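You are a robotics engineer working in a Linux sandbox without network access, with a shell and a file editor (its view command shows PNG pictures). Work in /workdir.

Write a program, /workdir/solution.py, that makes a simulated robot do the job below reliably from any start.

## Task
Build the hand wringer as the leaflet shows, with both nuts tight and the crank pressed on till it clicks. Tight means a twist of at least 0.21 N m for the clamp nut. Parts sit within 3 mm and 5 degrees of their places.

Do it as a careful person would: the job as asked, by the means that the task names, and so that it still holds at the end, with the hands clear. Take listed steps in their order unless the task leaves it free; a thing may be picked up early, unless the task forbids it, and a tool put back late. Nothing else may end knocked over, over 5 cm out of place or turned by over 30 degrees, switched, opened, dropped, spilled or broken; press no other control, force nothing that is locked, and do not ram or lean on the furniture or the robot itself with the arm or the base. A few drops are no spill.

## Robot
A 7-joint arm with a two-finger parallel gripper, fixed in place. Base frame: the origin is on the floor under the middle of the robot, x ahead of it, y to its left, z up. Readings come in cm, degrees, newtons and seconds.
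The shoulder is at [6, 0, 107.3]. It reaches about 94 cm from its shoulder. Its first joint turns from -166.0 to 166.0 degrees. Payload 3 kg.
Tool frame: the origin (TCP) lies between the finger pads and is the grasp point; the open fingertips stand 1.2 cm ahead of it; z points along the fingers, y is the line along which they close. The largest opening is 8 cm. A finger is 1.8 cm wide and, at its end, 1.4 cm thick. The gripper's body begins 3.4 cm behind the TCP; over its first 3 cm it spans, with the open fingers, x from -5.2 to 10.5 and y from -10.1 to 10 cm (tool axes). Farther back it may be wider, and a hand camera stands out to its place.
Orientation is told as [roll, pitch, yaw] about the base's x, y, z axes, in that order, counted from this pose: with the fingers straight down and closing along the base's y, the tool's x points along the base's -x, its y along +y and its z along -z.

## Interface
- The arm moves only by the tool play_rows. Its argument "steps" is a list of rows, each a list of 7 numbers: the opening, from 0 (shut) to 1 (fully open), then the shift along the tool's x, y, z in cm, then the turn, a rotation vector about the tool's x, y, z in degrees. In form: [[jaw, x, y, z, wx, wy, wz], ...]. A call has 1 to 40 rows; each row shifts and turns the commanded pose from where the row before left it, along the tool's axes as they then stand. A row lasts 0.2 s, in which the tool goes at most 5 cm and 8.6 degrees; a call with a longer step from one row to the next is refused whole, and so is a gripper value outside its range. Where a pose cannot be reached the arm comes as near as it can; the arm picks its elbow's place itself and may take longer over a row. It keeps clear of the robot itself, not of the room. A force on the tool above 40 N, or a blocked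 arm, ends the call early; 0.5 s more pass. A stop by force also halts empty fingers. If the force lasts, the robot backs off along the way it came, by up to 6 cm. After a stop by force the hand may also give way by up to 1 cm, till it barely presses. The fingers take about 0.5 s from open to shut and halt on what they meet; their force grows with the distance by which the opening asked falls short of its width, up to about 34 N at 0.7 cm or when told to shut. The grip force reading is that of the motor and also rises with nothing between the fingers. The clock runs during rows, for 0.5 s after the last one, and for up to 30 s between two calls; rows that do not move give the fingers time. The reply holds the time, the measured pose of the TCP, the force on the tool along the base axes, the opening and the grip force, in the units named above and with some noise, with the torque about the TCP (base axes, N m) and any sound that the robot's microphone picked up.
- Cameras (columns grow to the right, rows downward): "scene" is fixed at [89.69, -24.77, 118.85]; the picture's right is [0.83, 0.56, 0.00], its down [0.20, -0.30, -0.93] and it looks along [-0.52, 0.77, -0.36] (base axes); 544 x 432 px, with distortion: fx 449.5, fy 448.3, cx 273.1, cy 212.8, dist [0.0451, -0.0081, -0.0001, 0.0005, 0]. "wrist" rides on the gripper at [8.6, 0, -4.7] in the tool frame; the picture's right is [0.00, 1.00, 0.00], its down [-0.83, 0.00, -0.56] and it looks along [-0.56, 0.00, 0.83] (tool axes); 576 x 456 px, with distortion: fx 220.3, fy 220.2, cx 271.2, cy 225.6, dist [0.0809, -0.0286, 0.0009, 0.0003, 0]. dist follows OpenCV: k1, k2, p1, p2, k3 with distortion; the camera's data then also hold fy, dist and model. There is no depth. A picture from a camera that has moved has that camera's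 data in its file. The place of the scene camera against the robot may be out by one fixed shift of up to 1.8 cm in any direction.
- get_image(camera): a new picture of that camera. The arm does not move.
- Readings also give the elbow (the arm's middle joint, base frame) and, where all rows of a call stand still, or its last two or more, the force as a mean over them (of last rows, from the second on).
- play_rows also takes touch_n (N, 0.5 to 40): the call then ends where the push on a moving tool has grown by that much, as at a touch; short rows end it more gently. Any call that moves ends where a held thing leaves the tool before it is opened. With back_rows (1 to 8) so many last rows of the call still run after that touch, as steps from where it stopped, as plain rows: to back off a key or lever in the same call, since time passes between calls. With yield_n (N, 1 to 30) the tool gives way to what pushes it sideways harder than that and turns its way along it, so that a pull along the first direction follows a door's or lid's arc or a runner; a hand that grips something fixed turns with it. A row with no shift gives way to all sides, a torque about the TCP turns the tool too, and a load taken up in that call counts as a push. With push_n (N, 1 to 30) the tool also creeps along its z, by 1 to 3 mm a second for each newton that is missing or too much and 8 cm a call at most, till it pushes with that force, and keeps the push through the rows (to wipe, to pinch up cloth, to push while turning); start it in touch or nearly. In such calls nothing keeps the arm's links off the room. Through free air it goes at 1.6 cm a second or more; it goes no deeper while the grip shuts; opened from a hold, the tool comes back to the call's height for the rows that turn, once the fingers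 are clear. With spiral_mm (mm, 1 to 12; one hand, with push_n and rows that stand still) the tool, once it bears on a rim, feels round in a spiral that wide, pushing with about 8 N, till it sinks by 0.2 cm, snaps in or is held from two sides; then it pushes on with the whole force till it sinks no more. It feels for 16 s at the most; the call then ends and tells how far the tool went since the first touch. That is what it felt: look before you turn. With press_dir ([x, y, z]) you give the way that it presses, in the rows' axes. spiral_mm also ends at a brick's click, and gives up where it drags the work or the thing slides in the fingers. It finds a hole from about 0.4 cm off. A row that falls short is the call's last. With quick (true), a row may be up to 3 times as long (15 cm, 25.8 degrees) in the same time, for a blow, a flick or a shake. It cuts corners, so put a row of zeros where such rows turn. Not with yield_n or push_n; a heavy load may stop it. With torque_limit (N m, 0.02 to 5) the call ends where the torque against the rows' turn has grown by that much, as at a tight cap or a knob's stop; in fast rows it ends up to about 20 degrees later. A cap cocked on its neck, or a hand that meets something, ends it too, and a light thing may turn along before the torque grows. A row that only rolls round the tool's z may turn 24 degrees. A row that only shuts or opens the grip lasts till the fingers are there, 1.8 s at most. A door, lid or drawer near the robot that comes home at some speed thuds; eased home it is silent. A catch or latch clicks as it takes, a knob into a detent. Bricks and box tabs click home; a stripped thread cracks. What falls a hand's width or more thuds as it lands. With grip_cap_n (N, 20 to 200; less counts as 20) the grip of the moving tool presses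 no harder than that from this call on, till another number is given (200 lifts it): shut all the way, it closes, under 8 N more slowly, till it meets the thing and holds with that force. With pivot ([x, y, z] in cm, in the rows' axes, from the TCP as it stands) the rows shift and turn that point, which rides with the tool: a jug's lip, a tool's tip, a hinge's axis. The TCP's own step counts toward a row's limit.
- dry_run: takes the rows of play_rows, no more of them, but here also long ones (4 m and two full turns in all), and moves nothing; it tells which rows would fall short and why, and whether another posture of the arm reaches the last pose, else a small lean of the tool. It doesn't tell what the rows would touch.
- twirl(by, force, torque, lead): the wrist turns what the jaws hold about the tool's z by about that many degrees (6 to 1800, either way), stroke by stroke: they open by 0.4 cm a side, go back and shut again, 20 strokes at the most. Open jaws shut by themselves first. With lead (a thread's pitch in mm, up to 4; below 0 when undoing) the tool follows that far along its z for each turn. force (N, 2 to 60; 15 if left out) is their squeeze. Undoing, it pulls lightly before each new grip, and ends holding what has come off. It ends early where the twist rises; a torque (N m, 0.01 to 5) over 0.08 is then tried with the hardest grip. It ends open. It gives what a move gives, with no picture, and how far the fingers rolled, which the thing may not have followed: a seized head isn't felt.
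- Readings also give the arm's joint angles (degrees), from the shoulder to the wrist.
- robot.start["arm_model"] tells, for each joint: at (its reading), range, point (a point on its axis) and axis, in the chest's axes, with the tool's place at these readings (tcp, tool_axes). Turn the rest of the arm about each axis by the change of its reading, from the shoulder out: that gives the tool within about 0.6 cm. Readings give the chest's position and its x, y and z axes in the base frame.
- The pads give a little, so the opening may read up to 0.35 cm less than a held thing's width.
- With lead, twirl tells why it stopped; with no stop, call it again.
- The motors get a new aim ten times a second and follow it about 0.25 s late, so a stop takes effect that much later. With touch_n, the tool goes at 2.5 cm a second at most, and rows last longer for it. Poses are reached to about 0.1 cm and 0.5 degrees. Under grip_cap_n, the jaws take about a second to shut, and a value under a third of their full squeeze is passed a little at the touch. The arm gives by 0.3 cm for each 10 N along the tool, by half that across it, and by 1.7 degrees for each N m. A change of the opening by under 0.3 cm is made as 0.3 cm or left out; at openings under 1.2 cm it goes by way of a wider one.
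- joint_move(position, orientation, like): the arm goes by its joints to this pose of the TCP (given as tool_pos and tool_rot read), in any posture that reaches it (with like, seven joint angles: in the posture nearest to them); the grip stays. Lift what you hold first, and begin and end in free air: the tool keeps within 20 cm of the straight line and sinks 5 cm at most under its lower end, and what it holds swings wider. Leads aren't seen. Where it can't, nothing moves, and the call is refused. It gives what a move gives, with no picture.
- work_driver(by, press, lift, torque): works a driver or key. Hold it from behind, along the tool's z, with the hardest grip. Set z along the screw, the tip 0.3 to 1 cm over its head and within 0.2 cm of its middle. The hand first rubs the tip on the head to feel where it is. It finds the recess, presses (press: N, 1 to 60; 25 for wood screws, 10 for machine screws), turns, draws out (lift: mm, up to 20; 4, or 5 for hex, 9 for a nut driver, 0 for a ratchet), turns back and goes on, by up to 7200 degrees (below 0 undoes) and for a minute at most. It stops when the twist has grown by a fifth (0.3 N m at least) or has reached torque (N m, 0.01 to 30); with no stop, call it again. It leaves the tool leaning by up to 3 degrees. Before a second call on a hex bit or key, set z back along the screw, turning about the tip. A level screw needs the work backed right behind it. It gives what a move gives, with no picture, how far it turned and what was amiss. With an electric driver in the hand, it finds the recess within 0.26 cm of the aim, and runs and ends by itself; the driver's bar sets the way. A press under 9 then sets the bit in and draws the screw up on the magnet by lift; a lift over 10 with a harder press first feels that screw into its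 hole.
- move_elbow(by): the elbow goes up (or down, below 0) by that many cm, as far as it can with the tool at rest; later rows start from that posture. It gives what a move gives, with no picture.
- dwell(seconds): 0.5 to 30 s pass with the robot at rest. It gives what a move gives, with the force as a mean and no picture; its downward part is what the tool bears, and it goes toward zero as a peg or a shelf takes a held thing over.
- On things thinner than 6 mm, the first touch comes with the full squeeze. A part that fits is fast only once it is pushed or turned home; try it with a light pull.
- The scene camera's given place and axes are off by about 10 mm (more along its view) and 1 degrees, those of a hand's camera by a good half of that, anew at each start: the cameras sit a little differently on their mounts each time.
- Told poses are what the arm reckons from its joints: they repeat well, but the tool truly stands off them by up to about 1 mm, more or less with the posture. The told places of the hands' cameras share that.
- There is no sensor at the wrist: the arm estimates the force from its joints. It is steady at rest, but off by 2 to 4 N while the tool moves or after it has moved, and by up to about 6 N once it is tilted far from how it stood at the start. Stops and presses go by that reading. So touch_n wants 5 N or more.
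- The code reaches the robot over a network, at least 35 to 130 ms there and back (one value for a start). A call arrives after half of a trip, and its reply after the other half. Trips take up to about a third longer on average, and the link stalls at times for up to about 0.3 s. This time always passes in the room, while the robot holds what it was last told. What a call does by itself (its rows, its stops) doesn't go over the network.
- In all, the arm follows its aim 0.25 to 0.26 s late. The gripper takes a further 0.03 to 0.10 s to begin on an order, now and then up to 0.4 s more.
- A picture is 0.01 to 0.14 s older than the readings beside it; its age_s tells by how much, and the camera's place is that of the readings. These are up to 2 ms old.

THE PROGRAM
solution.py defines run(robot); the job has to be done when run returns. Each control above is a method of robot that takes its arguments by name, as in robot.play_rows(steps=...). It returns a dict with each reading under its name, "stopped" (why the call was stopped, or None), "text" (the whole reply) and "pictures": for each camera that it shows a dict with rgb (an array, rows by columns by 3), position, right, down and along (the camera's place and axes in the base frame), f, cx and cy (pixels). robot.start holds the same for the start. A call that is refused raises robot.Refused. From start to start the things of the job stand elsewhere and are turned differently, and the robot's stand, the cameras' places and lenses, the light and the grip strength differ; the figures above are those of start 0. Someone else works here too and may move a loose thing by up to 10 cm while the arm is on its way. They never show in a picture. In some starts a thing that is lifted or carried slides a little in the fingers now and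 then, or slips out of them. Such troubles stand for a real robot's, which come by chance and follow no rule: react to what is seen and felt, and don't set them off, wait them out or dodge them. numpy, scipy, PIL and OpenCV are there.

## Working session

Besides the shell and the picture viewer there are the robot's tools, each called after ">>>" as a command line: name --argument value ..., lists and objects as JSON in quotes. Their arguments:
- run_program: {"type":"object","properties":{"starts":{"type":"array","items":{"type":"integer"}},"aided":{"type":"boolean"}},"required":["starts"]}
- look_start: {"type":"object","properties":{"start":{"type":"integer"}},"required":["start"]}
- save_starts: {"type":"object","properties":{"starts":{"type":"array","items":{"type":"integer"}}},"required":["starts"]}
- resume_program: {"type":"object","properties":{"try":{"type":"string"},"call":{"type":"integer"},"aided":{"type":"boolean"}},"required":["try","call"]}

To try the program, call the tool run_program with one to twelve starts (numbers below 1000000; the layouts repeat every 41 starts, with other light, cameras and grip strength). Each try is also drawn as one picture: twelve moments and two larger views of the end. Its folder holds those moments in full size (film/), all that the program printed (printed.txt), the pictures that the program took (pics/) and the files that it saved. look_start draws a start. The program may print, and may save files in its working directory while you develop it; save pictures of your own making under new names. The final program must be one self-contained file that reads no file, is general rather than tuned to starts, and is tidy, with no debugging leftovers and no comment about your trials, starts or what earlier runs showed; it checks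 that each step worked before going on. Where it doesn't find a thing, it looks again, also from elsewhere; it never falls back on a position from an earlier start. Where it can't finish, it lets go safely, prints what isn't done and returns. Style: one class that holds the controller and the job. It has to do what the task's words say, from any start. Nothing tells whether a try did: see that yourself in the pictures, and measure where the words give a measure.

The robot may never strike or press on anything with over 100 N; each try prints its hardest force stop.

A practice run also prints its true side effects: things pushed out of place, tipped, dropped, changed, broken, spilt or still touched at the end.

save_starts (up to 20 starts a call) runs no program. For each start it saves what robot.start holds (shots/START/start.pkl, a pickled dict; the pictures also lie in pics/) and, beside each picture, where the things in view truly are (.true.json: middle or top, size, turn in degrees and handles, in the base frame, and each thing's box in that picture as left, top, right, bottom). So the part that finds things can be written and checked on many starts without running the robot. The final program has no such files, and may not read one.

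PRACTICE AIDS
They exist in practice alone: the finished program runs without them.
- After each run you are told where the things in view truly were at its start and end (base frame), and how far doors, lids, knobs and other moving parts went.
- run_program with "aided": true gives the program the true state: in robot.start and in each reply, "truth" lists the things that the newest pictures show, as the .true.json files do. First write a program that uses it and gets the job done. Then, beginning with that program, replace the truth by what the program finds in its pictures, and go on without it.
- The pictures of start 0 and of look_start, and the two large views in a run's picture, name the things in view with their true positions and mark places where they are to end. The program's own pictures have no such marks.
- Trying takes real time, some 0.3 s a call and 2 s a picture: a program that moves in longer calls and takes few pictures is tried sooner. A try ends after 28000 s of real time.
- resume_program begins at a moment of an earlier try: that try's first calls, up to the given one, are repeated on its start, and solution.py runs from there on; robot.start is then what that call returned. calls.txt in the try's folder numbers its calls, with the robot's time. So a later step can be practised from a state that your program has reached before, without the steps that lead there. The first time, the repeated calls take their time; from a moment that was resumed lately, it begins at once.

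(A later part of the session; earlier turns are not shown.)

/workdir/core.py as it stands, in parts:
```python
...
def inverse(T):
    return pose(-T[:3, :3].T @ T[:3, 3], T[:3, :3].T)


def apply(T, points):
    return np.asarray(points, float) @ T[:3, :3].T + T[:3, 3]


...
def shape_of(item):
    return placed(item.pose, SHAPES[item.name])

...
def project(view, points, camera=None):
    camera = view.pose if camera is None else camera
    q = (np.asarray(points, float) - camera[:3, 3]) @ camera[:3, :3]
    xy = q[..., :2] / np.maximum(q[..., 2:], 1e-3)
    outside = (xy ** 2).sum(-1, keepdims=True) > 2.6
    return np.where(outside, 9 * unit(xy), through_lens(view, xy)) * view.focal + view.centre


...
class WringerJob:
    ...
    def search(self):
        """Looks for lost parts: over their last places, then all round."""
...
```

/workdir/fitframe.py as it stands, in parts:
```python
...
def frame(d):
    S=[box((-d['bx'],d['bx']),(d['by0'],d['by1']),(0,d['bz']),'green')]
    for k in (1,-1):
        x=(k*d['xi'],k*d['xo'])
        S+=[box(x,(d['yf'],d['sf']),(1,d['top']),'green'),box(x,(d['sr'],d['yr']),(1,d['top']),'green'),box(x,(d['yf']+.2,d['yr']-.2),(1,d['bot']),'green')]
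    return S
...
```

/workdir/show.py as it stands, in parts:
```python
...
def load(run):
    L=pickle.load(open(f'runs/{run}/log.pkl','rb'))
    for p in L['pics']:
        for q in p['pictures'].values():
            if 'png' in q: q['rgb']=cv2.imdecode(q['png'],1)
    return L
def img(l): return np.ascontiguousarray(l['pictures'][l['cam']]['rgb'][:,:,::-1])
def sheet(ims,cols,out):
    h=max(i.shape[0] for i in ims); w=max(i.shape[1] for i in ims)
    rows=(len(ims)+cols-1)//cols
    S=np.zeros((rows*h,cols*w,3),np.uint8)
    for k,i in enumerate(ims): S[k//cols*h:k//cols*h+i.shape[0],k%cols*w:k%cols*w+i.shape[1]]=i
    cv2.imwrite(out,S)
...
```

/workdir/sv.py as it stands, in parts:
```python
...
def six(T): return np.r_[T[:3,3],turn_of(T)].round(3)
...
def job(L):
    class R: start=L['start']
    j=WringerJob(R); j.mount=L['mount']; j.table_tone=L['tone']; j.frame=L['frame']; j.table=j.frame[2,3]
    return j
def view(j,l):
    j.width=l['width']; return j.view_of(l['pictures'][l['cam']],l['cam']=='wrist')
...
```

>>> run_program --starts '[2,10,8]' --aided true

```text
start 2: the program ran to its end; ended at 695 s after 291 calls; force stops 0; side effects: none; picture: runs/032_start2/film.png
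truly, at the start (base frame, cm): drive roller middle [24.0, 44.4, 76.7], turned -131.0 degrees; top roller middle [19.1, 40.1, 76.7], turned -131.0 degrees; bronze block middle [8.7, 55.3, 75.1], turned 31.0 degrees; pressure block middle [33.1, 67.1, 75.4], turned 62.0 degrees; pressure spring middle [32.2, 26.5, 75.2], turned -48.0 degrees; bronze block middle [16.3, 33.0, 75.1], turned -15.0 degrees; pressure block middle [44.3, 56.4, 75.4], turned -119.0 degrees; pressure spring middle [48.9, 44.4, 75.2], turned 151.0 degrees; wringer beam middle [11.9, 83.2, 74.6], turned -162.0 degrees; clamp nut middle [68.9, 34.7, 74.8], turned -38.0 degrees; clamp nut middle [47.0, 34.0, 74.8], turned 41.0 degrees; wringer crank middle [19.4, 69.1, 75.0], turned 59.0 degrees; roller rest middle [21.1, 42.4, 74.7], turned -41.0 degrees
truly, at the end (base frame, cm): drive roller middle [32.5, 52.4, 82.4], turned -135.0 degrees; top roller middle [31.9, 53.1, 86.1], turned -135.0 degrees; bronze block middle [24.1, 60.8, 80.5], turned -45.0 degrees; pressure block middle [39.6, 45.2, 88.3], turned -45.0 degrees; pressure spring middle [29.7, 38.6, 75.2], turned 70.0 degrees; bronze block middle [39.6, 45.3, 80.5], turned 135.0 degrees; pressure block middle [24.0, 60.8, 88.3], turned 135.0 degrees; pressure spring middle [39.5, 45.2, 89.9], turned -120.0 degrees; wringer beam middle [11.9, 83.2, 74.6], turned -162.0 degrees; clamp nut middle [68.9, 34.7, 74.8], turned -38.0 degrees; clamp nut middle [47.0, 34.0, 74.8], turned 41.0 degrees; wringer crank middle [19.4, 69.1, 75.0], turned 59.0 degrees; roller rest middle [21.1, 42.4, 74.7], turned -41.0 degrees
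spring: no way to take it
spring: no way to take it
spring: no way to take it
spring: no way to take it
Stopped: gave up on the spring. Not fitted: spring, beam, nut, nut, crank.

start 10: the program ran to its end; ended at 1198 s after 352 calls; force stops 0; side effects: none; picture: runs/032_start10/film.png
truly, at the start (base frame, cm): drive roller middle [39.1, 37.6, 76.7], turned -131.0 degrees; top roller middle [34.2, 33.3, 76.7], turned -131.0 degrees; bronze block middle [14.2, 81.4, 75.1], turned 164.0 degrees; pressure block middle [23.1, 57.4, 75.4], turned -74.0 degrees; pressure spring middle [55.0, 24.4, 75.2], turned 107.0 degrees; bronze block middle [45.3, 61.2, 75.1], turned 164.0 degrees; pressure block middle [64.1, 25.6, 75.4], turned -100.0 degrees; pressure spring middle [49.5, 19.6, 75.2], turned -151.0 degrees; wringer beam middle [13.4, 63.5, 74.6], turned 52.0 degrees; clamp nut middle [59.0, 37.2, 74.8], turned 94.0 degrees; clamp nut middle [46.2, 15.7, 74.8], turned -140.0 degrees; wringer crank middle [30.2, 66.0, 75.0], turned 56.0 degrees; roller rest middle [36.2, 35.6, 74.7], turned -41.0 degrees
truly, at the end (base frame, cm): drive roller middle [43.1, 48.9, 82.4], turned -135.0 degrees; top roller middle [42.4, 49.6, 86.1], turned 45.0 degrees; bronze block middle [50.2, 41.7, 80.5], turned 135.0 degrees; pressure block middle [50.2, 41.7, 88.3], turned -45.0 degrees; pressure spring middle [50.1, 41.7, 89.9], turned -102.0 degrees; bronze block middle [34.6, 57.3, 80.5], turned 135.0 degrees; pressure block middle [34.6, 57.3, 88.3], turned -45.0 degrees; wringer beam middle [43.2, 50.3, 91.9], turned -45.0 degrees; clamp nut middle [51.7, 43.2, 93.3], turned 55.0 degrees; clamp nut middle [36.1, 58.8, 93.3],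 turned -132.0 degrees; wringer crank middle [53.6, 38.5, 79.6], turned 45.0 degrees
bronze block: stopped in row 40: the held thing left the tool; the commanded pose is now the measured one
crank: stopped in row 9: the held thing left the tool; the commanded pose is now the measured one
The wringer is built.

start 8: the program ran to its end; ended at 1940 s after 755 calls; force stops 0; side effects: none; picture: runs/032_start8/film.png
truly, at the start (base frame, cm): drive roller middle [31.0, 36.8, 76.7], turned -135.0 degrees; top roller middle [25.8, 32.9, 76.7], turned -135.0 degrees; bronze block middle [12.6, 61.9, 75.1], turned 19.0 degrees; pressure block middle [16.0, 51.5, 75.4], turned 65.0 degrees; pressure spring middle [48.5, 53.8, 75.2], turned -146.0 degrees; bronze block middle [24.4, 25.4, 75.1], turned 31.0 degrees; pressure block middle [42.9, 23.4, 75.4], turned 99.0 degrees; pressure spring middle [45.3, 14.0, 75.2], turned -149.0 degrees; wringer beam middle [9.9, 73.3, 74.6], turned 60.0 degrees; clamp nut middle [50.2, 48.6, 74.8], turned 114.0 degrees; clamp nut middle [51.4, 23.7, 74.8], turned -170.0 degrees; wringer crank middle [22.8, 65.3, 75.0], turned 53.0 degrees; roller rest middle [27.9, 35.0, 74.7], turned -45.0 degrees; wringer leaflet middle [58.3, 68.3, 87.3], turned -46.0 degrees
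truly, at the end (base frame, cm): drive roller middle [39.6, 45.3, 82.4], turned -135.0 degrees; top roller middle [38.9, 45.9, 86.1], turned 45.0 degrees; bronze block middle [31.1, 53.8, 80.5], turned -45.0 degrees; pressure block middle [31.1, 53.8, 88.3], turned 135.0 degrees; pressure spring middle [46.8, 38.2, 89.9], turned -101.0 degrees; bronze block middle [46.7, 38.1, 80.5], turned -45.0 degrees; pressure block middle [46.7, 38.2, 88.3], turned 135.0 degrees; pressure spring middle [31.1, 53.8, 89.9], turned 8.0 degrees; wringer beam middle [39.6, 46.6, 91.9], turned -45.0 degrees; clamp nut middle [50.2, 48.6, 74.8], turned 114.0 degrees; clamp nut middle [48.2, 39.7, 93.3], turned -180.0 degrees; wringer crank middle [22.8, 65.3, 75.0], turned 53.0 degrees
nut: not found
nut: not found
nut: not found
nut: not found
Stopped: gave up on the nut. Not fitted: nut, crank.
```

```bash
cd /workdir && cat kin.out; echo ----; grep -v '^  #' runs/032_start2/log.txt | tail -60 | cut -c1-220
```

```text
 0 ok    65s jm9 pre[l27 e0]>(-16,10)r79 ROUGH10.4 spr[l0 e-62] spr[l0 e64] nut[l35 e-1]>(15,11)r77 cra>(-24,-1)r73
 1 ok    29s jm4 spr[l28 e-1]>(14,1)r67 nut[l0 e33] cra[l0 e-33]>(-22,-4)r69
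 2 ok    50s jm10 pre>(-9,11)r72 ROUGH3.4 pre[l7 e-33]>(6,11)r68 spr[l7 e34] cra[l0 e-63]
 3 ok    44s jm3 nut[l21 e0]>(3,12)r66 nut[l28 e-0]>(9,10)r64 cra>(-27,7)r71
 4 ok    80s jm8 nut[l26 e37]>(-5,13)r84 ROUGH8.0 cra[l35 e-30]>(-22,8)r85 bro>(-18,-6)r72 spr[l7 e33] nut[l21 e31]>(22,11)r80
 5 ok    11s jm6 pre[l21 e-1] cra[l0 e-64]
 6 ok   123s jm7 top>(-1,-19)r32 bro[l21 e2]>(6,-26)r25 spr[l0 e-66] nut[l0 e37] cra[l0 e-35]
 7 ok    30s jm7 nut[l0 e34] nut[l28 e0]>(-4,11)r69 cra[l0 e-33]
 8 ok    41s jm7 nut[l28 e-0]>(6,10)r66
 9 ok    16s jm7 bro[l0 e34] bro[l7 e-62]>(-19,12)r80 pre[l14 e-32]
10 ok    37s jm8 bro>(-6,10)r73 ROUGH7.0 nut[l0 e34] cra[l0 e-32]
11 ok    39s jm9 cra>(-29,4)r86 ROUGH6.4 pre[l28 e7] pre[l49 e-1] spr[l21 e-0] nut[l0 e34] nut[l28 e-0]>(7,9)r69
12 ok    16s jm3 cra[l0 e-34]>(-20,5)r66
13 ok    55s jm10 bro>(10,-8)r41 ROUGH5.0 spr[l0 e67] cra[l0 e-35]
14 ok    42s jm2 cra[l25 e-7]>(-22,7)r84 ROUGH7.9 bro[l35 e4] spr[l0 e32] nut[l28 e31]>(26,20)r86
15 ok    28s jm4 cra[l7 e-32]>(-23,6)r76 pre[l21 e0]
16 ok    18s jm3 pre[l0 e34]>(-1,9)r66 cra>(-25,0)r69
17 ok    47s jm9 bro[l4 e52]>(-5,9)r77 ROUGH4.9 pre[l21 e0] spr[l7 e33] nut>(39,11)r81 cra[l0 e-63]>(-23,-0)r75
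18 ok    45s jm8 spr[l40 e-6]>(12,9)r79 ROUGH16.6 nut[l7 e32]>(1,10)r79 bro[l7 e62] cra>(-21,-2)r70
19 ok    12s jm6 bro[l21 e1] pre[l42 e0] spr[l0 e35] cra[l0 e-33]
20 ok    14s jm4 bro>(-7,-24)r41 pre[l0 e64] pre[l0 e-34]>(5,8)r62 cra>(-19,7)r72
21 ok    21s jm8 pre[l7 e-65] pre[l14 e-34] spr[l7 e33] cra>(-27,2)r70
22 ok    20s jm3 pre[l21 e-0]>(19,6)r68 spr[l35 e-0] cra>(-25,-0)r58
23 ok    17s jm7 bro[l28 e-0] pre[l35 e-0]>(5,8)r64 spr[l7 e-33] nut[l0 e66] cra[l0 e-34]
24 ok    38s jm6 pre[l7 e63]>(-7,10)r75 dri[l0 e-67] spr[l0 e34] cra>(-26,2)r77
25 ok    26s jm6 pre>(-2,12)r72 nut[l0 e34] nut[l7 e36]>(18,1)r60
26 ok    42s jm11 pre[l7 e-34]>(-18,-0)r63 pre>(7,12)r73 spr[l7 e64] nut[l14 e35]>(23,5)r70 cra[l0 e-32]>(-22,8)r73
27 ok     8s jm3 bro[l28 e-2]>(28,22)r81
28 ok    35s jm5 pre[l21 e0]>(-7,9)r69 pre[l21 e-0] nut[l14 e-32]>(18,10)r71 cra>(-20,-8)r57
29 ok    24s jm3 pre[l28 e-7] spr[l21 e0] nut[l21 e-0]>(15,10)r74 cra[l0 e-32]>(-22,2)r73
30 ok    36s jm8 bro[l0 e-64] pre[l28 e-3] spr[l28 e0] nut[l21 e0]>(17,10)r71 cra>(-26,2)r60
31 ok    80s jm6 pre[l8 e-46]>(9,12)r78 ROUGH6.2 bro[l27 e4]>(-12,12)r80 ROUGH21.8 spr[l28 e-0] nut>(24,9)r77
32 ok    38s jm6 nut>(3,9)r70 bro[l0 e34] bro>(-4,11)r72 pre[l0 e34] nut>(36,13)r80 cra>(-23,-6)r62
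33 ok    28s jm6 pre[l0 e-33]>(7,11)r70 nut[l0 e65] nut[l21 e0]>(13,11)r70 cra[l0 e-62]
34 ok    15s jm4 pre>(20,-1)r54 nut[l0 e66] cra>(-27,0)r65
35 FAIL  25s jm4 pre>(2,12)r69 spr[l35 e2] !the_arm_did_not_take_the_posture@carry !not_found@try_step !not_found@try_step !not_found@try_step
36 ok    24s jm7 bro>(3,12)r69 pre[l0 e65] spr[l42 e-3] spr[l21 e0] nut>(26,21)r78
37 ok    38s jm12 pre[l21 e-0] pre[l0 e36] spr[l7 e36] nut[l0 e33] nut[l21 e0]>(16,10)r65 cra[l0 e-33]
38 ok    37s jm3 nut[l21 e-0]>(-13,11)r73 cra>(-24,0)r66
39 ok    66s jm4 bro>(24,6)r78 ROUGH5.1 nut[l0 e-32]>(3,11)r74 nut[l7 e-31]>(9,10)r76 pre[l35 e-0] cra>(-23,-4)r56
40 ok    32s jm5 pre>(18,9)r76 ROUGH3.8 spr[l0 e32] nut[l0 e32] cra>(-24,-3)r68
----
[183 397]   touch 6 at [-10.79  -0.18  17.74] F [-2.2  3.9  1.1]
[187 403]   painted 225 0.90
[187 403]   seated truth-seat [ 0.08  0.02 -0.01] tilt1
[187 403] STEP spring call 187
[187 403] take spring [ 19.  -18.5   1.2] lean 0 w 1.5 jaw 3.5 q3 0 plan_seating cpu 55
[189 409]   fit settle 1 [0. 0. 0. 0. 0. 0.] q0.00
spring: the part is not where it lay
[193 418] inspect spring [ 14.1 -16.3   1.2] tilt 0
[199 431]    match 0/1.2:0.77 0/1.2:0.76 90/0.7:0.43 0/2.2:0.40 90/1.7:0.40 0/2.2:0.39
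[199 431]    -> True [ 14.15 -16.35   1.2 ] tilt 0 truth-est [ 0.09  0.09 -0.  ] tilt0
[199 431] take spring [ 14.1 -16.4   1.2] lean 0 w 1.5 jaw 3.5 q3 0 plan_seating cpu 57
[201 436]   fit settle 1 [-0.   -0.01 -0.   -0.   -0.   -0.  ] q0.67
[206 443]   fit check_hold 1 [ 0.25  0.06 -0.23 -0.34 -0.11 -0.  ] q0.42
[206 443]   hold w 1.43 truth-est (tool) [-0.    0.01 -0.  ] tilt1
spring: stopped in row 17: the held thing left the tool; the commanded pose is now the measured one
[211 456] inspect spring [  8.8 -12.    0.7] tilt 90
[217 468]    match 90/0.7:0.34 90/1.7:0.29 0/1.2:0.23 0/1.2:0.22 0/2.2:0.20 0/2.2:0.20
[217 468]    -> True [  8.46 -11.28   0.73] tilt 90 truth-est [ 0.34 -0.39  0.46] tilt121
[217 468] take spring [18.2  5.9  1.2] lean 0 w 1.5 jaw 3.5 q3 35 plan_seating cpu 59
[221 482]   fit settle 1 [ 0.06 -0.01 -0.   -0.   -0.    0.  ] q0.67
[226 489]   fit check_hold 1 [-0.24  0.02 -0.14 -0.15 -0.59 -0.  ] q0.50
[226 489]   hold w 1.47 truth-est (tool) [ 0.02  0.   -0.02] tilt0
[230 499]   fit check_hold 1 [ 0.1   0.01  0.12 -0.08 -0.13 -0.  ] q0.39
[230 499]   hold w 1.47 truth-est (tool) [-0.02  0.05  0.  ] tilt0
[236 512]   painted 91 1.00
[236 512]   seated truth-seat [ 0.07 -0.07 -0.01] tilt0
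[236 512] STEP spring call 236
[236 512] take spring [  8.5 -11.3   0.7] lean 20 w 1.5 jaw 6.7 q3 4 plan_setting_down cpu 81
[238 538]   fit settle 1 [-0.07 -0.36  0.   -0.   -0.    1.3 ] q0.21
spring: the part is not where it lay
[242 549] inspect spring [  8.7 -12.    0.7] tilt 90
[248 561]    match 90/1.7:0.32 90/0.7:0.25 0/1.2:0.21 0/1.2:0.19 90/1.7:0.19 0/2.2:0.18
[248 561]    -> True [  9.06 -11.63   1.73] tilt 90 truth-est [-0.26 -0.04 -0.54] tilt121
[248 561] take spring [  9.1 -11.6   1.7] lean 35 w 1.5 jaw 2.2 q3 -1 plan_setting_down cpu 85
[252 575]   fit settle 1 [-0.03  0.13  0.    0.    0.    4.96] q0.24
spring: the part is not where it lay
[256 585] inspect spring [  9.  -12.4   0.7] tilt 90
[262 597]    match 90/1.7:0.25 0/2.2:0.22 0/2.2:0.21 90/0.7:0.21 0/1.2:0.19 0/1.2:0.19
[262 597]    -> False [  9.06 -11.63   1.73] tilt 90 truth-est [-0.26 -0.04 -0.54] tilt121
[268 611] inspect spring [-23.5  24.    0.7] tilt 90
[274 623]    match 90/1.7:0.29 90/0.7:0.26 0/2.2:0.17 0/1.2:0.14 0/1.2:0.14 90/0.7:0.14
[274 623]    -> False [  9.06 -11.63   1.73] tilt 90 truth-est [-0.26 -0.04 -0.54] tilt121
[284 649] inspect spring [ 3.  -4.6  0.7] tilt 90
[290 662]    match 90/0.7:0.49 90/1.7:0.30 90/0.7:0.19 90/1.7:0.17 0/1.2:0.16 0/2.2:0.16
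[290 662]    -> True [ 3.4  -4.24  0.73] tilt 90 truth-est [ 5.4  -7.42  0.46] tilt121
spring: no way to take it
spring: no way to take it
spring: no way to take it
spring: no way to take it
spring: no way to take it
spring: no way to take it
spring: no way to take it
spring: no way to take it
spring: no way to take it
spring: no way to take it
spring: no way to take it
spring: no way to take it
spring: no way to take it
spring: no way to take it
Stopped: gave up on the spring. Not fitted: spring, beam, nut, nut, crank.
```

```bash
cd /workdir && grep -v '^  #' runs/032_start8/log.txt | grep -n -A400 'STEP nut' | cut -c1-200 | head -90; echo; echo ---- 10; grep -v '^  #' runs/032_start10/log.txt | grep -B3 -A22 'left the tool' | cut -c1-200
```

```text
98:[182 427] STEP nut call 182
99-[182 427] take nut [24.6 -6.9  0.8] lean 0 w 3.0 jaw 5.0 q3 -0 plan_seating cpu 47
100-[184 440]   fit settle 1 [ 0.02 -0.12 -0.    0.    0.    0.  ] q0.87
101-[189 447]   fit check_hold 1 [-0.11  0.04  0.05 -0.17 -0.45 -0.  ] q0.69
102-[189 447]   hold w 2.92 truth-est (tool) [-0.18  0.02  0.03] tilt0
103-[191 452]   fit check_hold 1 [-0.09  0.03  0.03 -0.19 -0.08 -0.  ] q0.73
104-[191 452]   hold w 2.89 truth-est (tool) [-0.23  0.04 -0.03] tilt0
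105-[194 456]   touch 6 at [11.1   2.07 20.51] F [ 1.3 -2.   0.8]
106-[197 460]   touch 6 at [11.12  2.01 19.86] F [ 0.5 -1.9  1.7]
107-[212 680]   painted 1603 0.96
108-[212 680]   seated truth-seat [ 0.04  0.13 -0.01] tilt0
109:[212 680] STEP nut call 212
110-[212 680] take nut [6.1 9.8 0.8] lean 35 w 3.0 jaw 5.0 q3 0 plan_setting_down cpu 56
111-[214 693]   fit settle 1 [-0.   -0.01  0.    0.    0.    0.  ] q0.38
112-nut: the part is not where it lay
113-[218 702] inspect nut [6.1 9.7 0.8] tilt 0
114-[226 717]    match 0/0.8:0.00 0/0.8:0.00 43/1.2:0.00 43/1.2:0.00 90/1.4:0.00 90/1.4:0.00
115-[226 717]    -> False [6.13 9.75 0.8 ] tilt 0 truth-est [ 0.03  0.18 -0.  ] tilt0
116-nut: not found
117-[254 790] inspect nut [6.1 9.8 1.2] tilt 43
118-[262 804]    match 0/0.8:0.00 0/0.8:0.00 43/1.2:0.00 43/1.2:0.00 90/1.4:0.00 90/1.4:0.00
119-[262 804]    -> False [6.13 9.75 0.8 ] tilt 0 truth-est [ 0.03  0.18 -0.  ] tilt0
120-nut: not found
121-[290 873] inspect nut [6.1 9.8 0.8] tilt 0
122-[298 887]    match 0/0.8:0.00 0/0.8:0.00 43/1.2:0.00 43/1.2:0.00 90/1.4:0.00 90/1.4:0.00
123-[298 887]    -> False [6.13 9.75 0.8 ] tilt 0 truth-est [ 0.03  0.18 -0.  ] tilt0
124-nut: not found
125-[326 952] inspect nut [6.1 9.8 0.8] tilt 180
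126-[334 966]    match 0/0.8:0.00 0/0.8:0.00 43/1.2:0.00 43/1.2:0.00 90/1.4:0.00 90/1.4:0.00
127-[334 966]    -> False [6.13 9.75 0.8 ] tilt 0 truth-est [ 0.03  0.18 -0.  ] tilt0
128-nut: not found
129-[362 1035] inspect nut [6.1 9.8 0.8] tilt 0
130-[370 1049]    match 0/0.8:0.00 0/0.8:0.00 43/1.2:0.00 43/1.2:0.00 90/1.4:0.00 90/1.4:0.00
131-[370 1049]    -> False [6.13 9.75 0.8 ] tilt 0 truth-est [ 0.03  0.18 -0.  ] tilt0
132-nut: not found
133-[398 1117] inspect nut [6.1 9.8 0.8] tilt 0
134-[406 1131]    match 0/0.8:0.00 0/0.8:0.00 43/1.2:0.00 43/1.2:0.00 90/1.4:0.00 90/1.4:0.00
135-[406 1131]    -> False [6.13 9.75 0.8 ] tilt 0 truth-est [ 0.03  0.18 -0.  ] tilt0
136-nut: not found
137-[434 1203] inspect nut [6.1 9.8 0.8] tilt 0
138-[442 1216]    match 0/0.8:0.00 0/0.8:0.00 43/1.2:0.00 43/1.2:0.00 90/1.4:0.00 90/1.4:0.00
139-[442 1216]    -> False [6.13 9.75 0.8 ] tilt 0 truth-est [ 0.03  0.18 -0.  ] tilt0
140-nut: not found
141-[470 1285] inspect nut [6.1 9.7 0.8] tilt 0
142-[478 1299]    match 0/0.8:0.00 0/0.8:0.00 43/1.2:0.00 43/1.2:0.00 90/1.4:0.00 90/1.4:0.00
143-[478 1299]    -> False [6.13 9.75 0.8 ] tilt 0 truth-est [ 0.03  0.18 -0.  ] tilt0
144-nut: not found
145-[506 1368] inspect nut [6.1 9.8 0.8] tilt 0
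146-[514 1381]    match 0/0.8:0.00 0/0.8:0.00 43/1.2:0.00 43/1.2:0.00 90/1.4:0.00 90/1.4:0.00
147-[514 1381]    -> False [6.13 9.75 0.8 ] tilt 0 truth-est [ 0.03  0.18 -0.  ] tilt0
148-nut: not found
149-[542 1448] inspect nut [6.1 9.8 0.8] tilt 180
150-[550 1462]    match 0/0.8:0.00 0/0.8:0.00 43/1.2:0.00 43/1.2:0.00 90/1.4:0.00 90/1.4:0.00
151-[550 1462]    -> False [6.13 9.75 0.8 ] tilt 0 truth-est [ 0.03  0.18 -0.  ] tilt0
152-nut: not found
153-[578 1534] inspect nut [6.1 9.8 0.8] tilt 0
154-[586 1548]    match 0/0.8:0.00 0/0.8:0.00 43/1.2:0.00 43/1.2:0.00 90/1.4:0.00 90/1.4:0.00
155-[586 1548]    -> False [6.13 9.75 0.8 ] tilt 0 truth-est [ 0.03  0.18 -0.  ] tilt0
156-nut: not found
157-[614 1617] inspect nut [6.1 9.8 0.8] tilt 0
158-[622 1631]    match 0/0.8:0.00 0/0.8:0.00 43/1.2:0.00 43/1.2:0.00 90/1.4:0.00 90/1.4:0.00
159-[622 1631]    -> False [6.13 9.75 0.8 ] tilt 0 truth-est [ 0.03  0.18 -0.  ] tilt0
160-nut: not found
161-[650 1697] inspect nut [6.1 9.8 0.8] tilt 0
162-[658 1711]    match 0/0.8:0.00 0/0.8:0.00 43/1.2:0.00 43/1.2:0.00 90/1.4:0.00 90/1.4:0.00
163-[658 1711]    -> False [6.13 9.75 0.8 ] tilt 0 truth-est [ 0.03  0.18 -0.  ] tilt0
164-nut: not found
165-[686 1782] inspect nut [6.1 9.7 0.8] tilt 0
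166-[694 1796]    match 0/0.8:0.00 0/0.8:0.00 43/1.2:0.00 43/1.2:0.00 90/1.4:0.00 90/1.4:0.00
167-[694 1796]    -> False [6.13 9.75 0.8 ] tilt 0 truth-est [ 0.03  0.18 -0.  ] tilt0
168-nut: not found
169-[722 1863] inspect nut [6.1 9.8 0.8] tilt 0
170-[730 1877]    match 0/0.8:0.00 0/0.8:0.00 43/1.2:0.00 43/1.2:0.00 90/1.4:0.00 90/1.4:0.00
171-[730 1877]    -> False [6.13 9.75 0.8 ] tilt 0 truth-est [ 0.03  0.18 -0.  ] tilt0
172-nut: not found
173-Stopped: gave up on the nut. Not fitted: nut, crank.

---- 10
[17 61]   fit settle 1 [-0.07 -0.1  -0.   -0.   -0.   -0.78] q0.87
[22 68]   fit check_hold 1 [-0.01 -0.01  0.04  0.11  1.44  0.  ] q0.89
[22 68]   hold w 1.81 truth-est (tool) [-0.11 -0.03  0.09] tilt1
bronze block: stopped in row 40: the held thing left the tool; the commanded pose is now the measured one
[27 89] inspect bronze block [-12.7 -20.4   1.1] tilt 0
[35 108]    match 0/1.1:0.94 90/1.5:0.50 90/0.9:0.49 39/1.2:0.41 0/1.1:0.39 0/2.1:0.37
[35 108]    -> True [-12.77 -20.5    1.09] tilt 0 truth-est [ 0.01 -0.05  0.  ] tilt0
[35 108] take bronze block [-12.8 -20.5   1.1] lean 0 w 3.0 jaw 5.0 q3 0 plan_setting_down cpu 40
[37 115]   fit settle 1 [ 0.02 -0.06 -0.   -0.    0.    0.3 ] q0.87
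[42 122]   fit check_hold 1 [-0.09 -0.02  0.07 -0.15  0.28 -0.  ] q0.68
[42 122]   hold w 2.97 truth-est (tool) [-0.01  0.07 -0.01] tilt0
[46 135]   fit check_hold 1 [-0.03 -0.01  0.02  0.02 -0.61 -0.  ] q0.89
[46 135]   hold w 2.97 truth-est (tool) [-0.09  0.02 -0.07] tilt0
[50 143] take bronze block [-42.5   2.6   1.1] lean 7 w 1.9 jaw 3.9 q3 0 plan_seating cpu 41
[52 147]   fit settle 1 [-0.13 -0.1   0.   -0.   -0.   -0.76] q0.89
[57 155]   fit check_hold 1 [-0.1  -0.01 -0.03  0.22  1.04 -0.03] q0.87
[57 155]   hold w 1.84 truth-est (tool) [-0.15 -0.01 -0.08] tilt0
[59 162]   fit check_hold 1 [-0.12 -0.01 -0.02  0.14  1.05 -0.02] q0.87
[59 162]   hold w 1.84 truth-est (tool) [-0.18 -0.04  0.01] tilt0
[66 178]   painted 36 0.45
[68 182]   painted 121 0.91
[68 182]   seated truth-seat [-0.09  0.05 -0.01] tilt0
[68 182] STEP bronze block call 68
[68 182] take bronze block [-14.  -20.    1.1] lean 0 w 1.9 jaw 3.9 q3 0 plan_seating cpu 42
[70 188]   fit settle 1 [-0.12 -0.13  0.   -0.    0.    0.23] q0.89
[75 196]   fit check_hold 1 [-0.02 -0.01 -0.04 -0.    1.1  -0.01] q0.88
--
[277 1062]   fit settle 2 [ 0.02 -0.01  0.01 -0.    0.   -0.03] q0.87
[282 1069]   fit check_hold 1 [ 0.25 -0.01 -0.01  0.42 -0.53  0.35] q0.63
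[282 1069]   hold w 1.95 truth-est (tool) [-0.12  0.02 -0.02] tilt90
crank: stopped in row 9: the held thing left the tool; the commanded pose is now the measured one
[289 1084] inspect crank [-15.7   8.    1. ] tilt 0
[295 1095]    match 0/1.0:0.82 180/1.0:0.41 0/2.0:0.40 180/1.0:0.33 0/1.0:0.32 0/2.0:0.25
[295 1095]    -> True [-15.71   8.08   1.  ] tilt 0 truth-est [ 0.09 -0.03 -0.01] tilt90
[295 1095] take crank [-15.7   8.1   1. ] lean 0 w 2.0 jaw 4.0 q3 -0 plan_seating cpu 56
[301 1114]   fit settle 1 [ 0.03  0.05  0.    0.    0.   -0.42] q0.83
[301 1114]   fit settle 2 [-0.   -0.01 -0.    0.    0.    0.02] q0.85
[306 1121]   fit check_hold 1 [ 0.2  -0.   -0.26  0.03  0.4  -0.11] q0.75
[306 1121]   hold w 1.95 truth-est (tool) [-0.18 -0.07  0.11] tilt90
[308 1130]   fit check_hold 1 [ 0.03  0.    0.02  0.53  1.35 -0.15] q0.57
[308 1130]   hold w 1.94 truth-est (tool) [-0.22 -0.03  0.31] tilt90
[311 1136]   touch 6 at [14.17 -0.02  8.34] F [0.1 0.4 0.3]
[314 1139]   touch 6 at [14.12 -0.05  8.29] F [0.1 0.4 0.3]
[317 1143]   touch 6 at [14.12  0.1   8.32] F [ 0.4 -0.3 -0.1]
[320 1146]   touch 6 at [14.11  0.12  8.41] F [-0.4 -0.7  0.3]
[323 1150]   touch 6 at [14.12  0.09  8.55] F [ 0.  -1.1 -0.8]
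[326 1153]   touch 6 at [14.13 -0.05  8.54] F [-0.7 -0.3 -0.3]
[329 1157]   touch 6 at [14.1  -0.14  8.36] F [-0.6  0.5 -1.1]
[332 1160]   touch 6 at [14.14 -0.24  8.34] F [ 0.6  0.  -0.4]
[335 1164]   touch 6 at [14.12 -0.22  8.56] F [ 1.1 -0.4 -0.2]
[338 1167]   touch 6 at [14.13 -0.25  8.43] F [-0.6 -0.2  0.3]
[341 1171]   touch 6 at [13.92 -0.11  8.77] F [ 0.8  0.1 -0. ]
[344 1177]   touch 6 at [12.56 -0.04  8.84] F [ 1.6 -0.5  1.4]
```

```bash
cd /workdir && cat sv.py show.py && python3 - <<'E'
import pickle,cv2,numpy as np
for run,ns in (('032_start2',(213,215,217,238,248,290)),('032_start8',(214,216,218,220,222,224))):
    L=pickle.load(open('runs/%s/log.pkl'%run,'rb'))
    print([ (p['n'],p['name'][-2:]) for p in L['pics'] if min(ns)-4<=p['n']<=min(ns)+16])
E
```

```text
from show import *
from core import *
import glob
np.set_printoptions(suppress=True,linewidth=160)
def six(T): return np.r_[T[:3,3],turn_of(T)].round(3)
def merged(L):
    out=[]
    for ts in [L['start'].get('truth') or []]+[l['truth'] or [] for l in L['pics']]:
        for t in ts:
            if not any(o['name']==t['name'] and np.linalg.norm(np.subtract(o['centre'],t['centre']))<1 for o in out): out.append(t)
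    return out
def job(L):
    class R: start=L['start']
    j=WringerJob(R); j.mount=L['mount']; j.table_tone=L['tone']; j.frame=L['frame']; j.table=j.frame[2,3]
    return j
def view(j,l):
    j.width=l['width']; return j.view_of(l['pictures'][l['cam']],l['cam']=='wrist')
def dots(im,v,P,c,z=1):
    for u in project(v,P): cv2.circle(im,tuple(int(x) for x in np.rint((u+.5)*z-.5)),1,c,-1)
import pickle,cv2,numpy as np,sys
def load(run):
    L=pickle.load(open(f'runs/{run}/log.pkl','rb'))
    for p in L['pics']:
        for q in p['pictures'].values():
            if 'png' in q: q['rgb']=cv2.imdecode(q['png'],1)
    return L
def img(l): return np.ascontiguousarray(l['pictures'][l['cam']]['rgb'][:,:,::-1])
def sheet(ims,cols,out):
    h=max(i.shape[0] for i in ims); w=max(i.shape[1] for i in ims)
    rows=(len(ims)+cols-1)//cols
    S=np.zeros((rows*h,cols*w,3),np.uint8)
    for k,i in enumerate(ims): S[k//cols*h:k//cols*h+i.shape[0],k%cols*w:k%cols*w+i.shape[1]]=i
    cv2.imwrite(out,S)
def crop(im,x0,y0,x1,y1,z): return cv2.resize(im[y0:y1,x0:x1],None,fx=z,fy=z,interpolation=cv2.INTER_CUBIC)
[(209, ['views_round', 'look_from_above']), (211, ['views_round', 'look_from_above']), (213, ['views_round', 'look_from_above']), (215, ['views_round', 'look_from_above']), (217, ['views_round', 'look_from_above']), (221, ['take', 'take']), (226, ['check_hold', 'check_hold'])]
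[(212, ['confirm', 'confirm']), (214, ['take', 'take']), (216, ['views_round', 'look_from_above']), (218, ['views_round', 'look_from_above']), (220, ['views_round', 'look_from_above']), (222, ['views_round', 'look_from_above']), (226, ['views_round', 'look_from_above']), (228, ['views_round', 'look_from_above']), (230, ['views_round', 'look_from_above'])]
```

```bash
cd /workdir && python3 - <<'E'
from show import *
L=load('032_start2'); P={p['n']:p for p in L['pics']}
sheet([img(P[n]) for n in (213,215,217,238,286,288)],3,'/tmp/a.png')
L=load('032_start8'); P={p['n']:p for p in L['pics']}
sheet([img(P[n]) for n in (214,216,218,220,222,226)],3,'/tmp/b.png')
E
```

```text
(no output)
```

View /tmp/a.png

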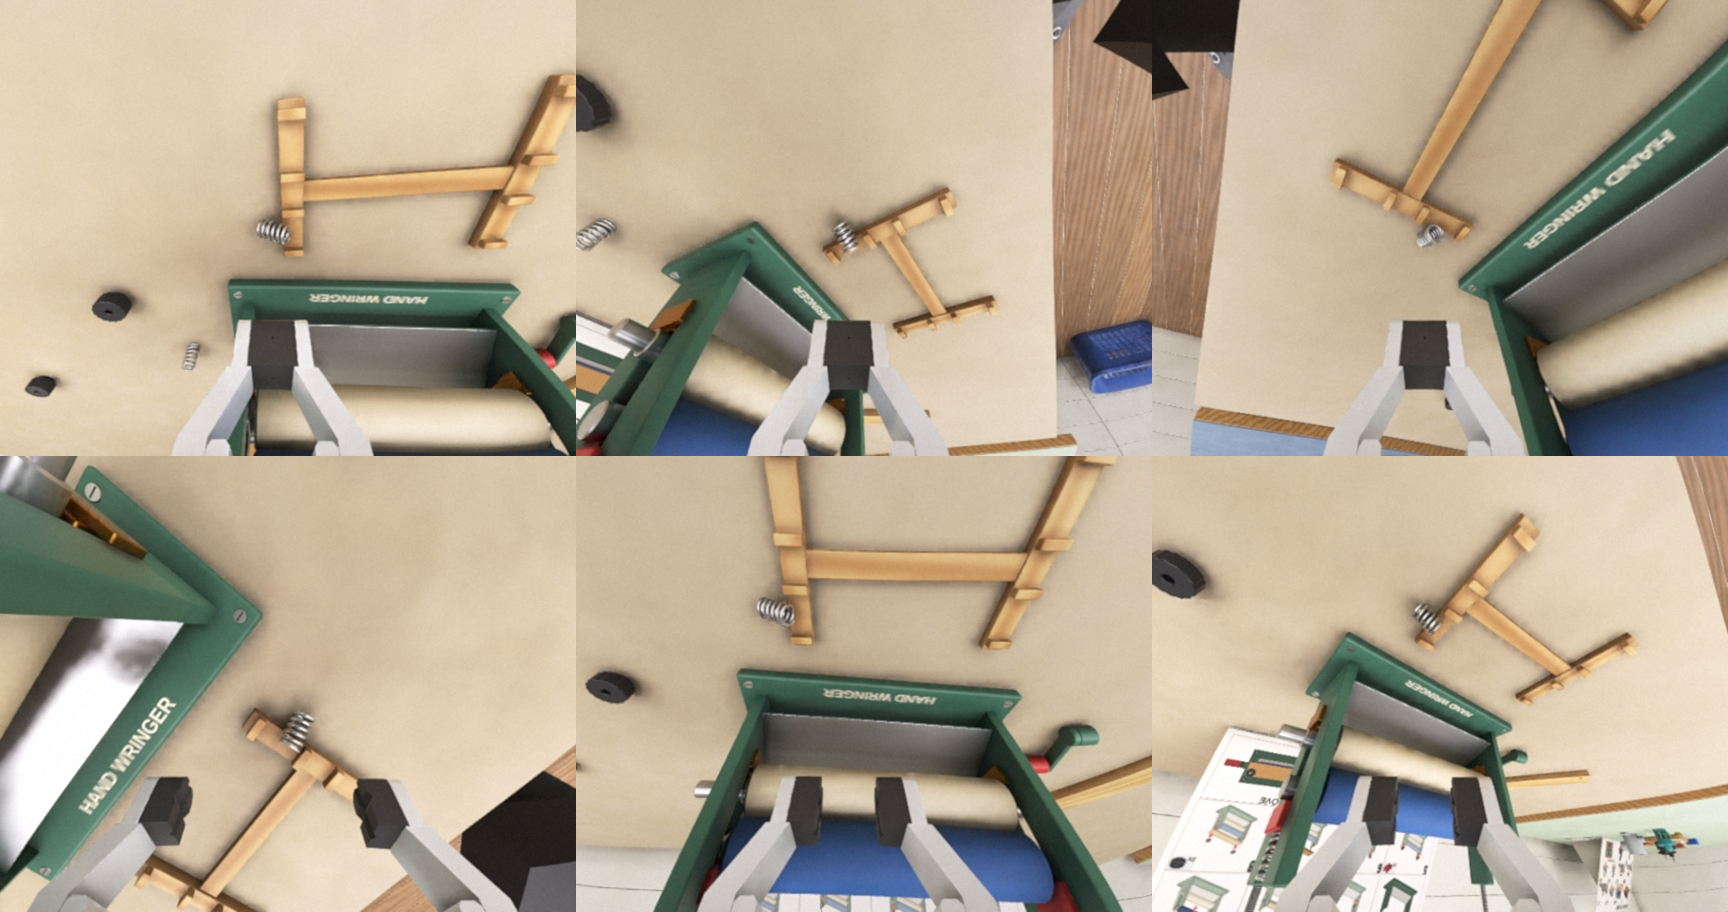

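View /tmp/b.png

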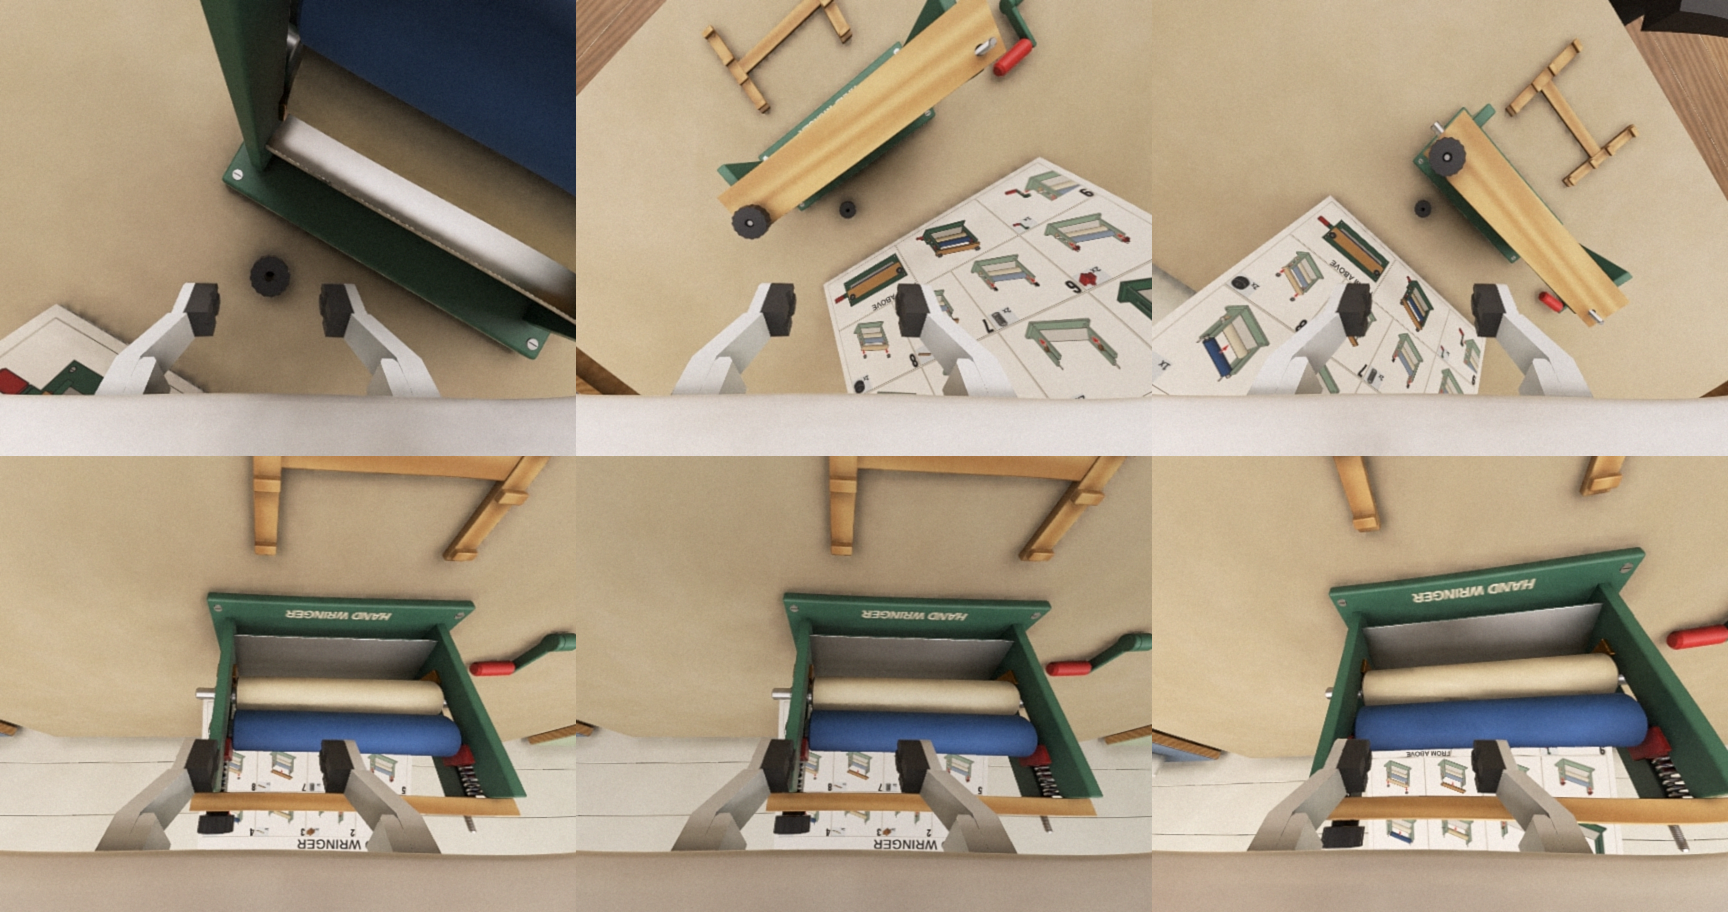

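```bash
cd /workdir
python3 - <<'E'
import glob,re,numpy as np
for f in sorted(glob.glob('runs/0[23][0-9]_start*/log.txt')):
    if f<'runs/027': continue
    cur=None; out=[]; prev=''
    for l in open(f):
        m=re.search(r'\] take (\w+ ?\w*) \[',l)
        if m: cur=m[1]
        if 'left the tool' in l and not l.startswith('  #'): out.append('DROP '+l[:40].strip())
        m=re.search(r'hold w ([\d.]+) truth-est \(tool\) \[(.*?)\] tilt(\d+)',l)
        if m:
            v=np.array(m[2].split(),float); pm=re.search(r'\[([^\[]*)\] q([\d.]+)',prev)
            if np.linalg.norm(v)>.36 or (pm and (np.linalg.norm(np.array(pm[1].split(),float)[:3])>.45 or abs(np.array(pm[1].split(),float)[4])>3.5)): out.append('%s err%s tilt%s fit%s q%s'%(cur,v,m[3],np.array(pm[1].split(),float) if pm else '',pm[2] if pm else ''))
        prev=l
    print(f.split('/')[1],*out,sep='\n     ')
E
grep 'seated' runs/032_start10/log.txt
```

```text
027_start3
     spring err[0.08 0.06 0.09] tilt0 fit[-0.19  0.02  0.38  0.02 -5.28  0.01] q0.62
     nut err[-0.11 -0.01  0.02] tilt0 fit[-0.06 -0.    0.1   0.21  8.86 -0.02] q0.36
028_start10
028_start2
028_start5
     pressure block err[ 0.11 -0.03 -0.21] tilt0 fit[ 0.02  0.04  0.19  0.29  7.16 -0.08] q0.70
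     spring err[ 0.48 -0.14 -0.45] tilt0 fit[-0.5   0.07  0.37 -0.34 -4.13 -0.  ] q0.66
     spring err[ 0.62 -0.14 -0.41] tilt4 fit[ 0.03  0.02 -0.08 -0.17  0.48 -0.02] q0.37
     spring err[ 0.6  -0.04 -0.55] tilt4 fit[ 0.    0.01 -0.16 -0.02  0.5  -0.  ] q0.39
     spring err[ 0.38 -0.13 -0.59] tilt4 fit[-0.21  0.04  0.01 -0.26 -1.27 -0.03] q0.68
     spring err[ 0.35 -0.18 -0.38] tilt0 fit[-0.4   0.06  0.41 -0.35 -3.71 -0.  ] q0.64
     spring err[ 0.62 -0.03 -0.37] tilt4 fit[ 0.05  0.   -0.1  -0.    1.12 -0.  ] q0.37
028_start7
028_start8
     DROP bronze block: stopped in row 6: the held
028_start9
     pressure block err[-0.03  0.04 -0.11] tilt0 fit[-0.14  0.    0.14  0.13  4.06 -0.06] q0.69
030_start0
     pressure block err[-0.02  0.21 -0.04] tilt3 fit[ 0.57 -0.08 -0.29 -0.78  1.97  0.01] q0.78
     nut err[-0.44 -0.02  0.1 ] tilt0 fit[-0.21 -0.04  0.14  0.1  -0.78  0.  ] q0.72
030_start13
030_start14
     crank err[-0.47 -0.01  0.15] tilt84 fit[-0.6  -0.   -0.23  2.21  7.27  0.04] q0.29
     crank err[-0.59 -0.08  0.11] tilt84 fit[-0.44 -0.06  0.65  1.62 -3.21  0.1 ] q0.34
     spring err[-0.02  0.09  0.06] tilt0 fit[ 0.62 -0.03 -0.39  0.18  0.14  0.  ] q0.39
030_start17
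     pressure block err[-0.32  0.04 -0.05] tilt0 fit[ 0.17 -0.02  0.09  0.08  6.82 -0.08] q0.69
     pressure block err[-0.37  0.07 -0.06] tilt7 fit[ 0.04  0.   -0.03  0.07  0.18 -0.06] q0.70
     spring err[0.05 0.01 0.  ] tilt0 fit[ 0.52 -0.02 -0.27  0.1   2.63  0.  ] q0.40
030_start18
030_start4
     spring err[0.04 0.02 0.02] tilt0 fit[ 0.4  -0.02 -0.27  0.16  0.7  -0.  ] q0.41
031_start10
031_start11
     spring err[-0.02  0.02  0.05] tilt0 fit[ 0.3   0.04 -0.22 -0.18  4.6  -0.  ] q0.42
031_start13
     bronze block err[ 0.07 -0.03 -0.09] tilt0 fit[-0.2   0.02  0.54  0.07 -0.44 -0.02] q0.88
     bronze block err[-0.13  0.06 -0.02] tilt1 fit[ 0.04  0.02  0.56 -0.12  1.52  0.02] q0.88
031_start18
031_start2
     DROP bronze block: stopped in row 19: the hel
     pressure block err[ 0.22 -0.03  0.38] tilt90 fit[ 0.01 -0.01  0.03  0.46 -7.05 -0.06] q0.39
     pressure block err[0.09 0.02 0.36] tilt90 fit[ 0.04 -0.   -0.   -0.2  -8.2   0.05] q0.51
     pressure block err[0.14 0.07 0.37] tilt81 fit[-0.13 -0.    0.13 -0.02 -1.57  0.  ] q0.40
     spring err[-0.07  0.04 -0.03] tilt0 fit[ 0.34  0.01 -0.34 -0.07  0.63 -0.  ] q0.34
031_start31
032_start10
     DROP bronze block: stopped in row 40: the hel
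     DROP crank: stopped in row 9: the held thing
     crank err[-0.22 -0.03  0.31] tilt90 fit[ 0.03  0.    0.02  0.53  1.35 -0.15] q0.57
032_start2
     DROP spring: stopped in row 17: the held thin
032_start8
[68 182]   seated truth-seat [-0.09  0.05 -0.01] tilt0
[85 217]   seated truth-seat [-0.01  0.04 -0.01] tilt0
[104 265]   seated truth-seat [-0.03  0.04  0.02] tilt90
[122 308]   seated truth-seat [-0.12  0.04 -0.03] tilt90
[142 349]   seated truth-seat [-0.02 -0.02 -0.01] tilt2
[163 388]   seated truth-seat [-0.01  0.04  0.09] tilt3
[178 421]   seated truth-seat [-0.02 -0.02 -0.01] tilt1
[193 455]   seated truth-seat [-0.01  0.03 -0.01] tilt2
[210 490]   seated truth-seat [-0.05  0.08 -0.01] tilt0
[239 745]   seated truth-seat [-0.02  0.   -0.01] tilt0
[271 1048]   seated truth-seat [-0.08 -0.01 -0.01] tilt0
[348 1180]   seated truth-seat [ 0.07 -0.06  0.12] tilt90
```

```bash
cd /workdir && cat > restov.py <<'E'
from sv import *
L=load('032_start2'); P={p['n']:p for p in L['pics']}; j=job(L)
ims=[]
for n in (213,215,217,238):
    l=P[n]; v=view(j,l); rest=[t for t in l['things'] if t.name=='rest'][0]
    im=img(l); z=3; big=cv2.resize(im,None,fx=z,fy=z,interpolation=cv2.INTER_CUBIC)
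    for s in shape_of(rest):
        for k in range(3):
            i,jj=(k+1)%3,(k+2)%3
            for a,b in product((1,-1),(1,-1)):
                p=np.zeros((12,3)); p[:,k]=np.linspace(-1,1,12); p[:,i]=a; p[:,jj]=b
                u=(project(v,apply(s.pose,p*s.half))+.5)*z-.5
                cv2.polylines(big,[np.rint(u).astype(np.int32)],False,(255,0,0),1)
    c=((project(v,apply(rest.pose,(7,0,0)))+.5)*z).astype(int)
    x0,y0=np.clip(c[0]-400,0,576*z-800),np.clip(c[1]-350,0,456*z-700)
    ims.append(big[y0:y0+700,x0:x0+800])
sheet(ims,2,'/tmp/a.png'); print(six(inverse(j.frame)@rest.pose))
E
python3 restov.py
```

```text
[ -0.079 -14.919  -0.      0.      0.002   3.881]
```

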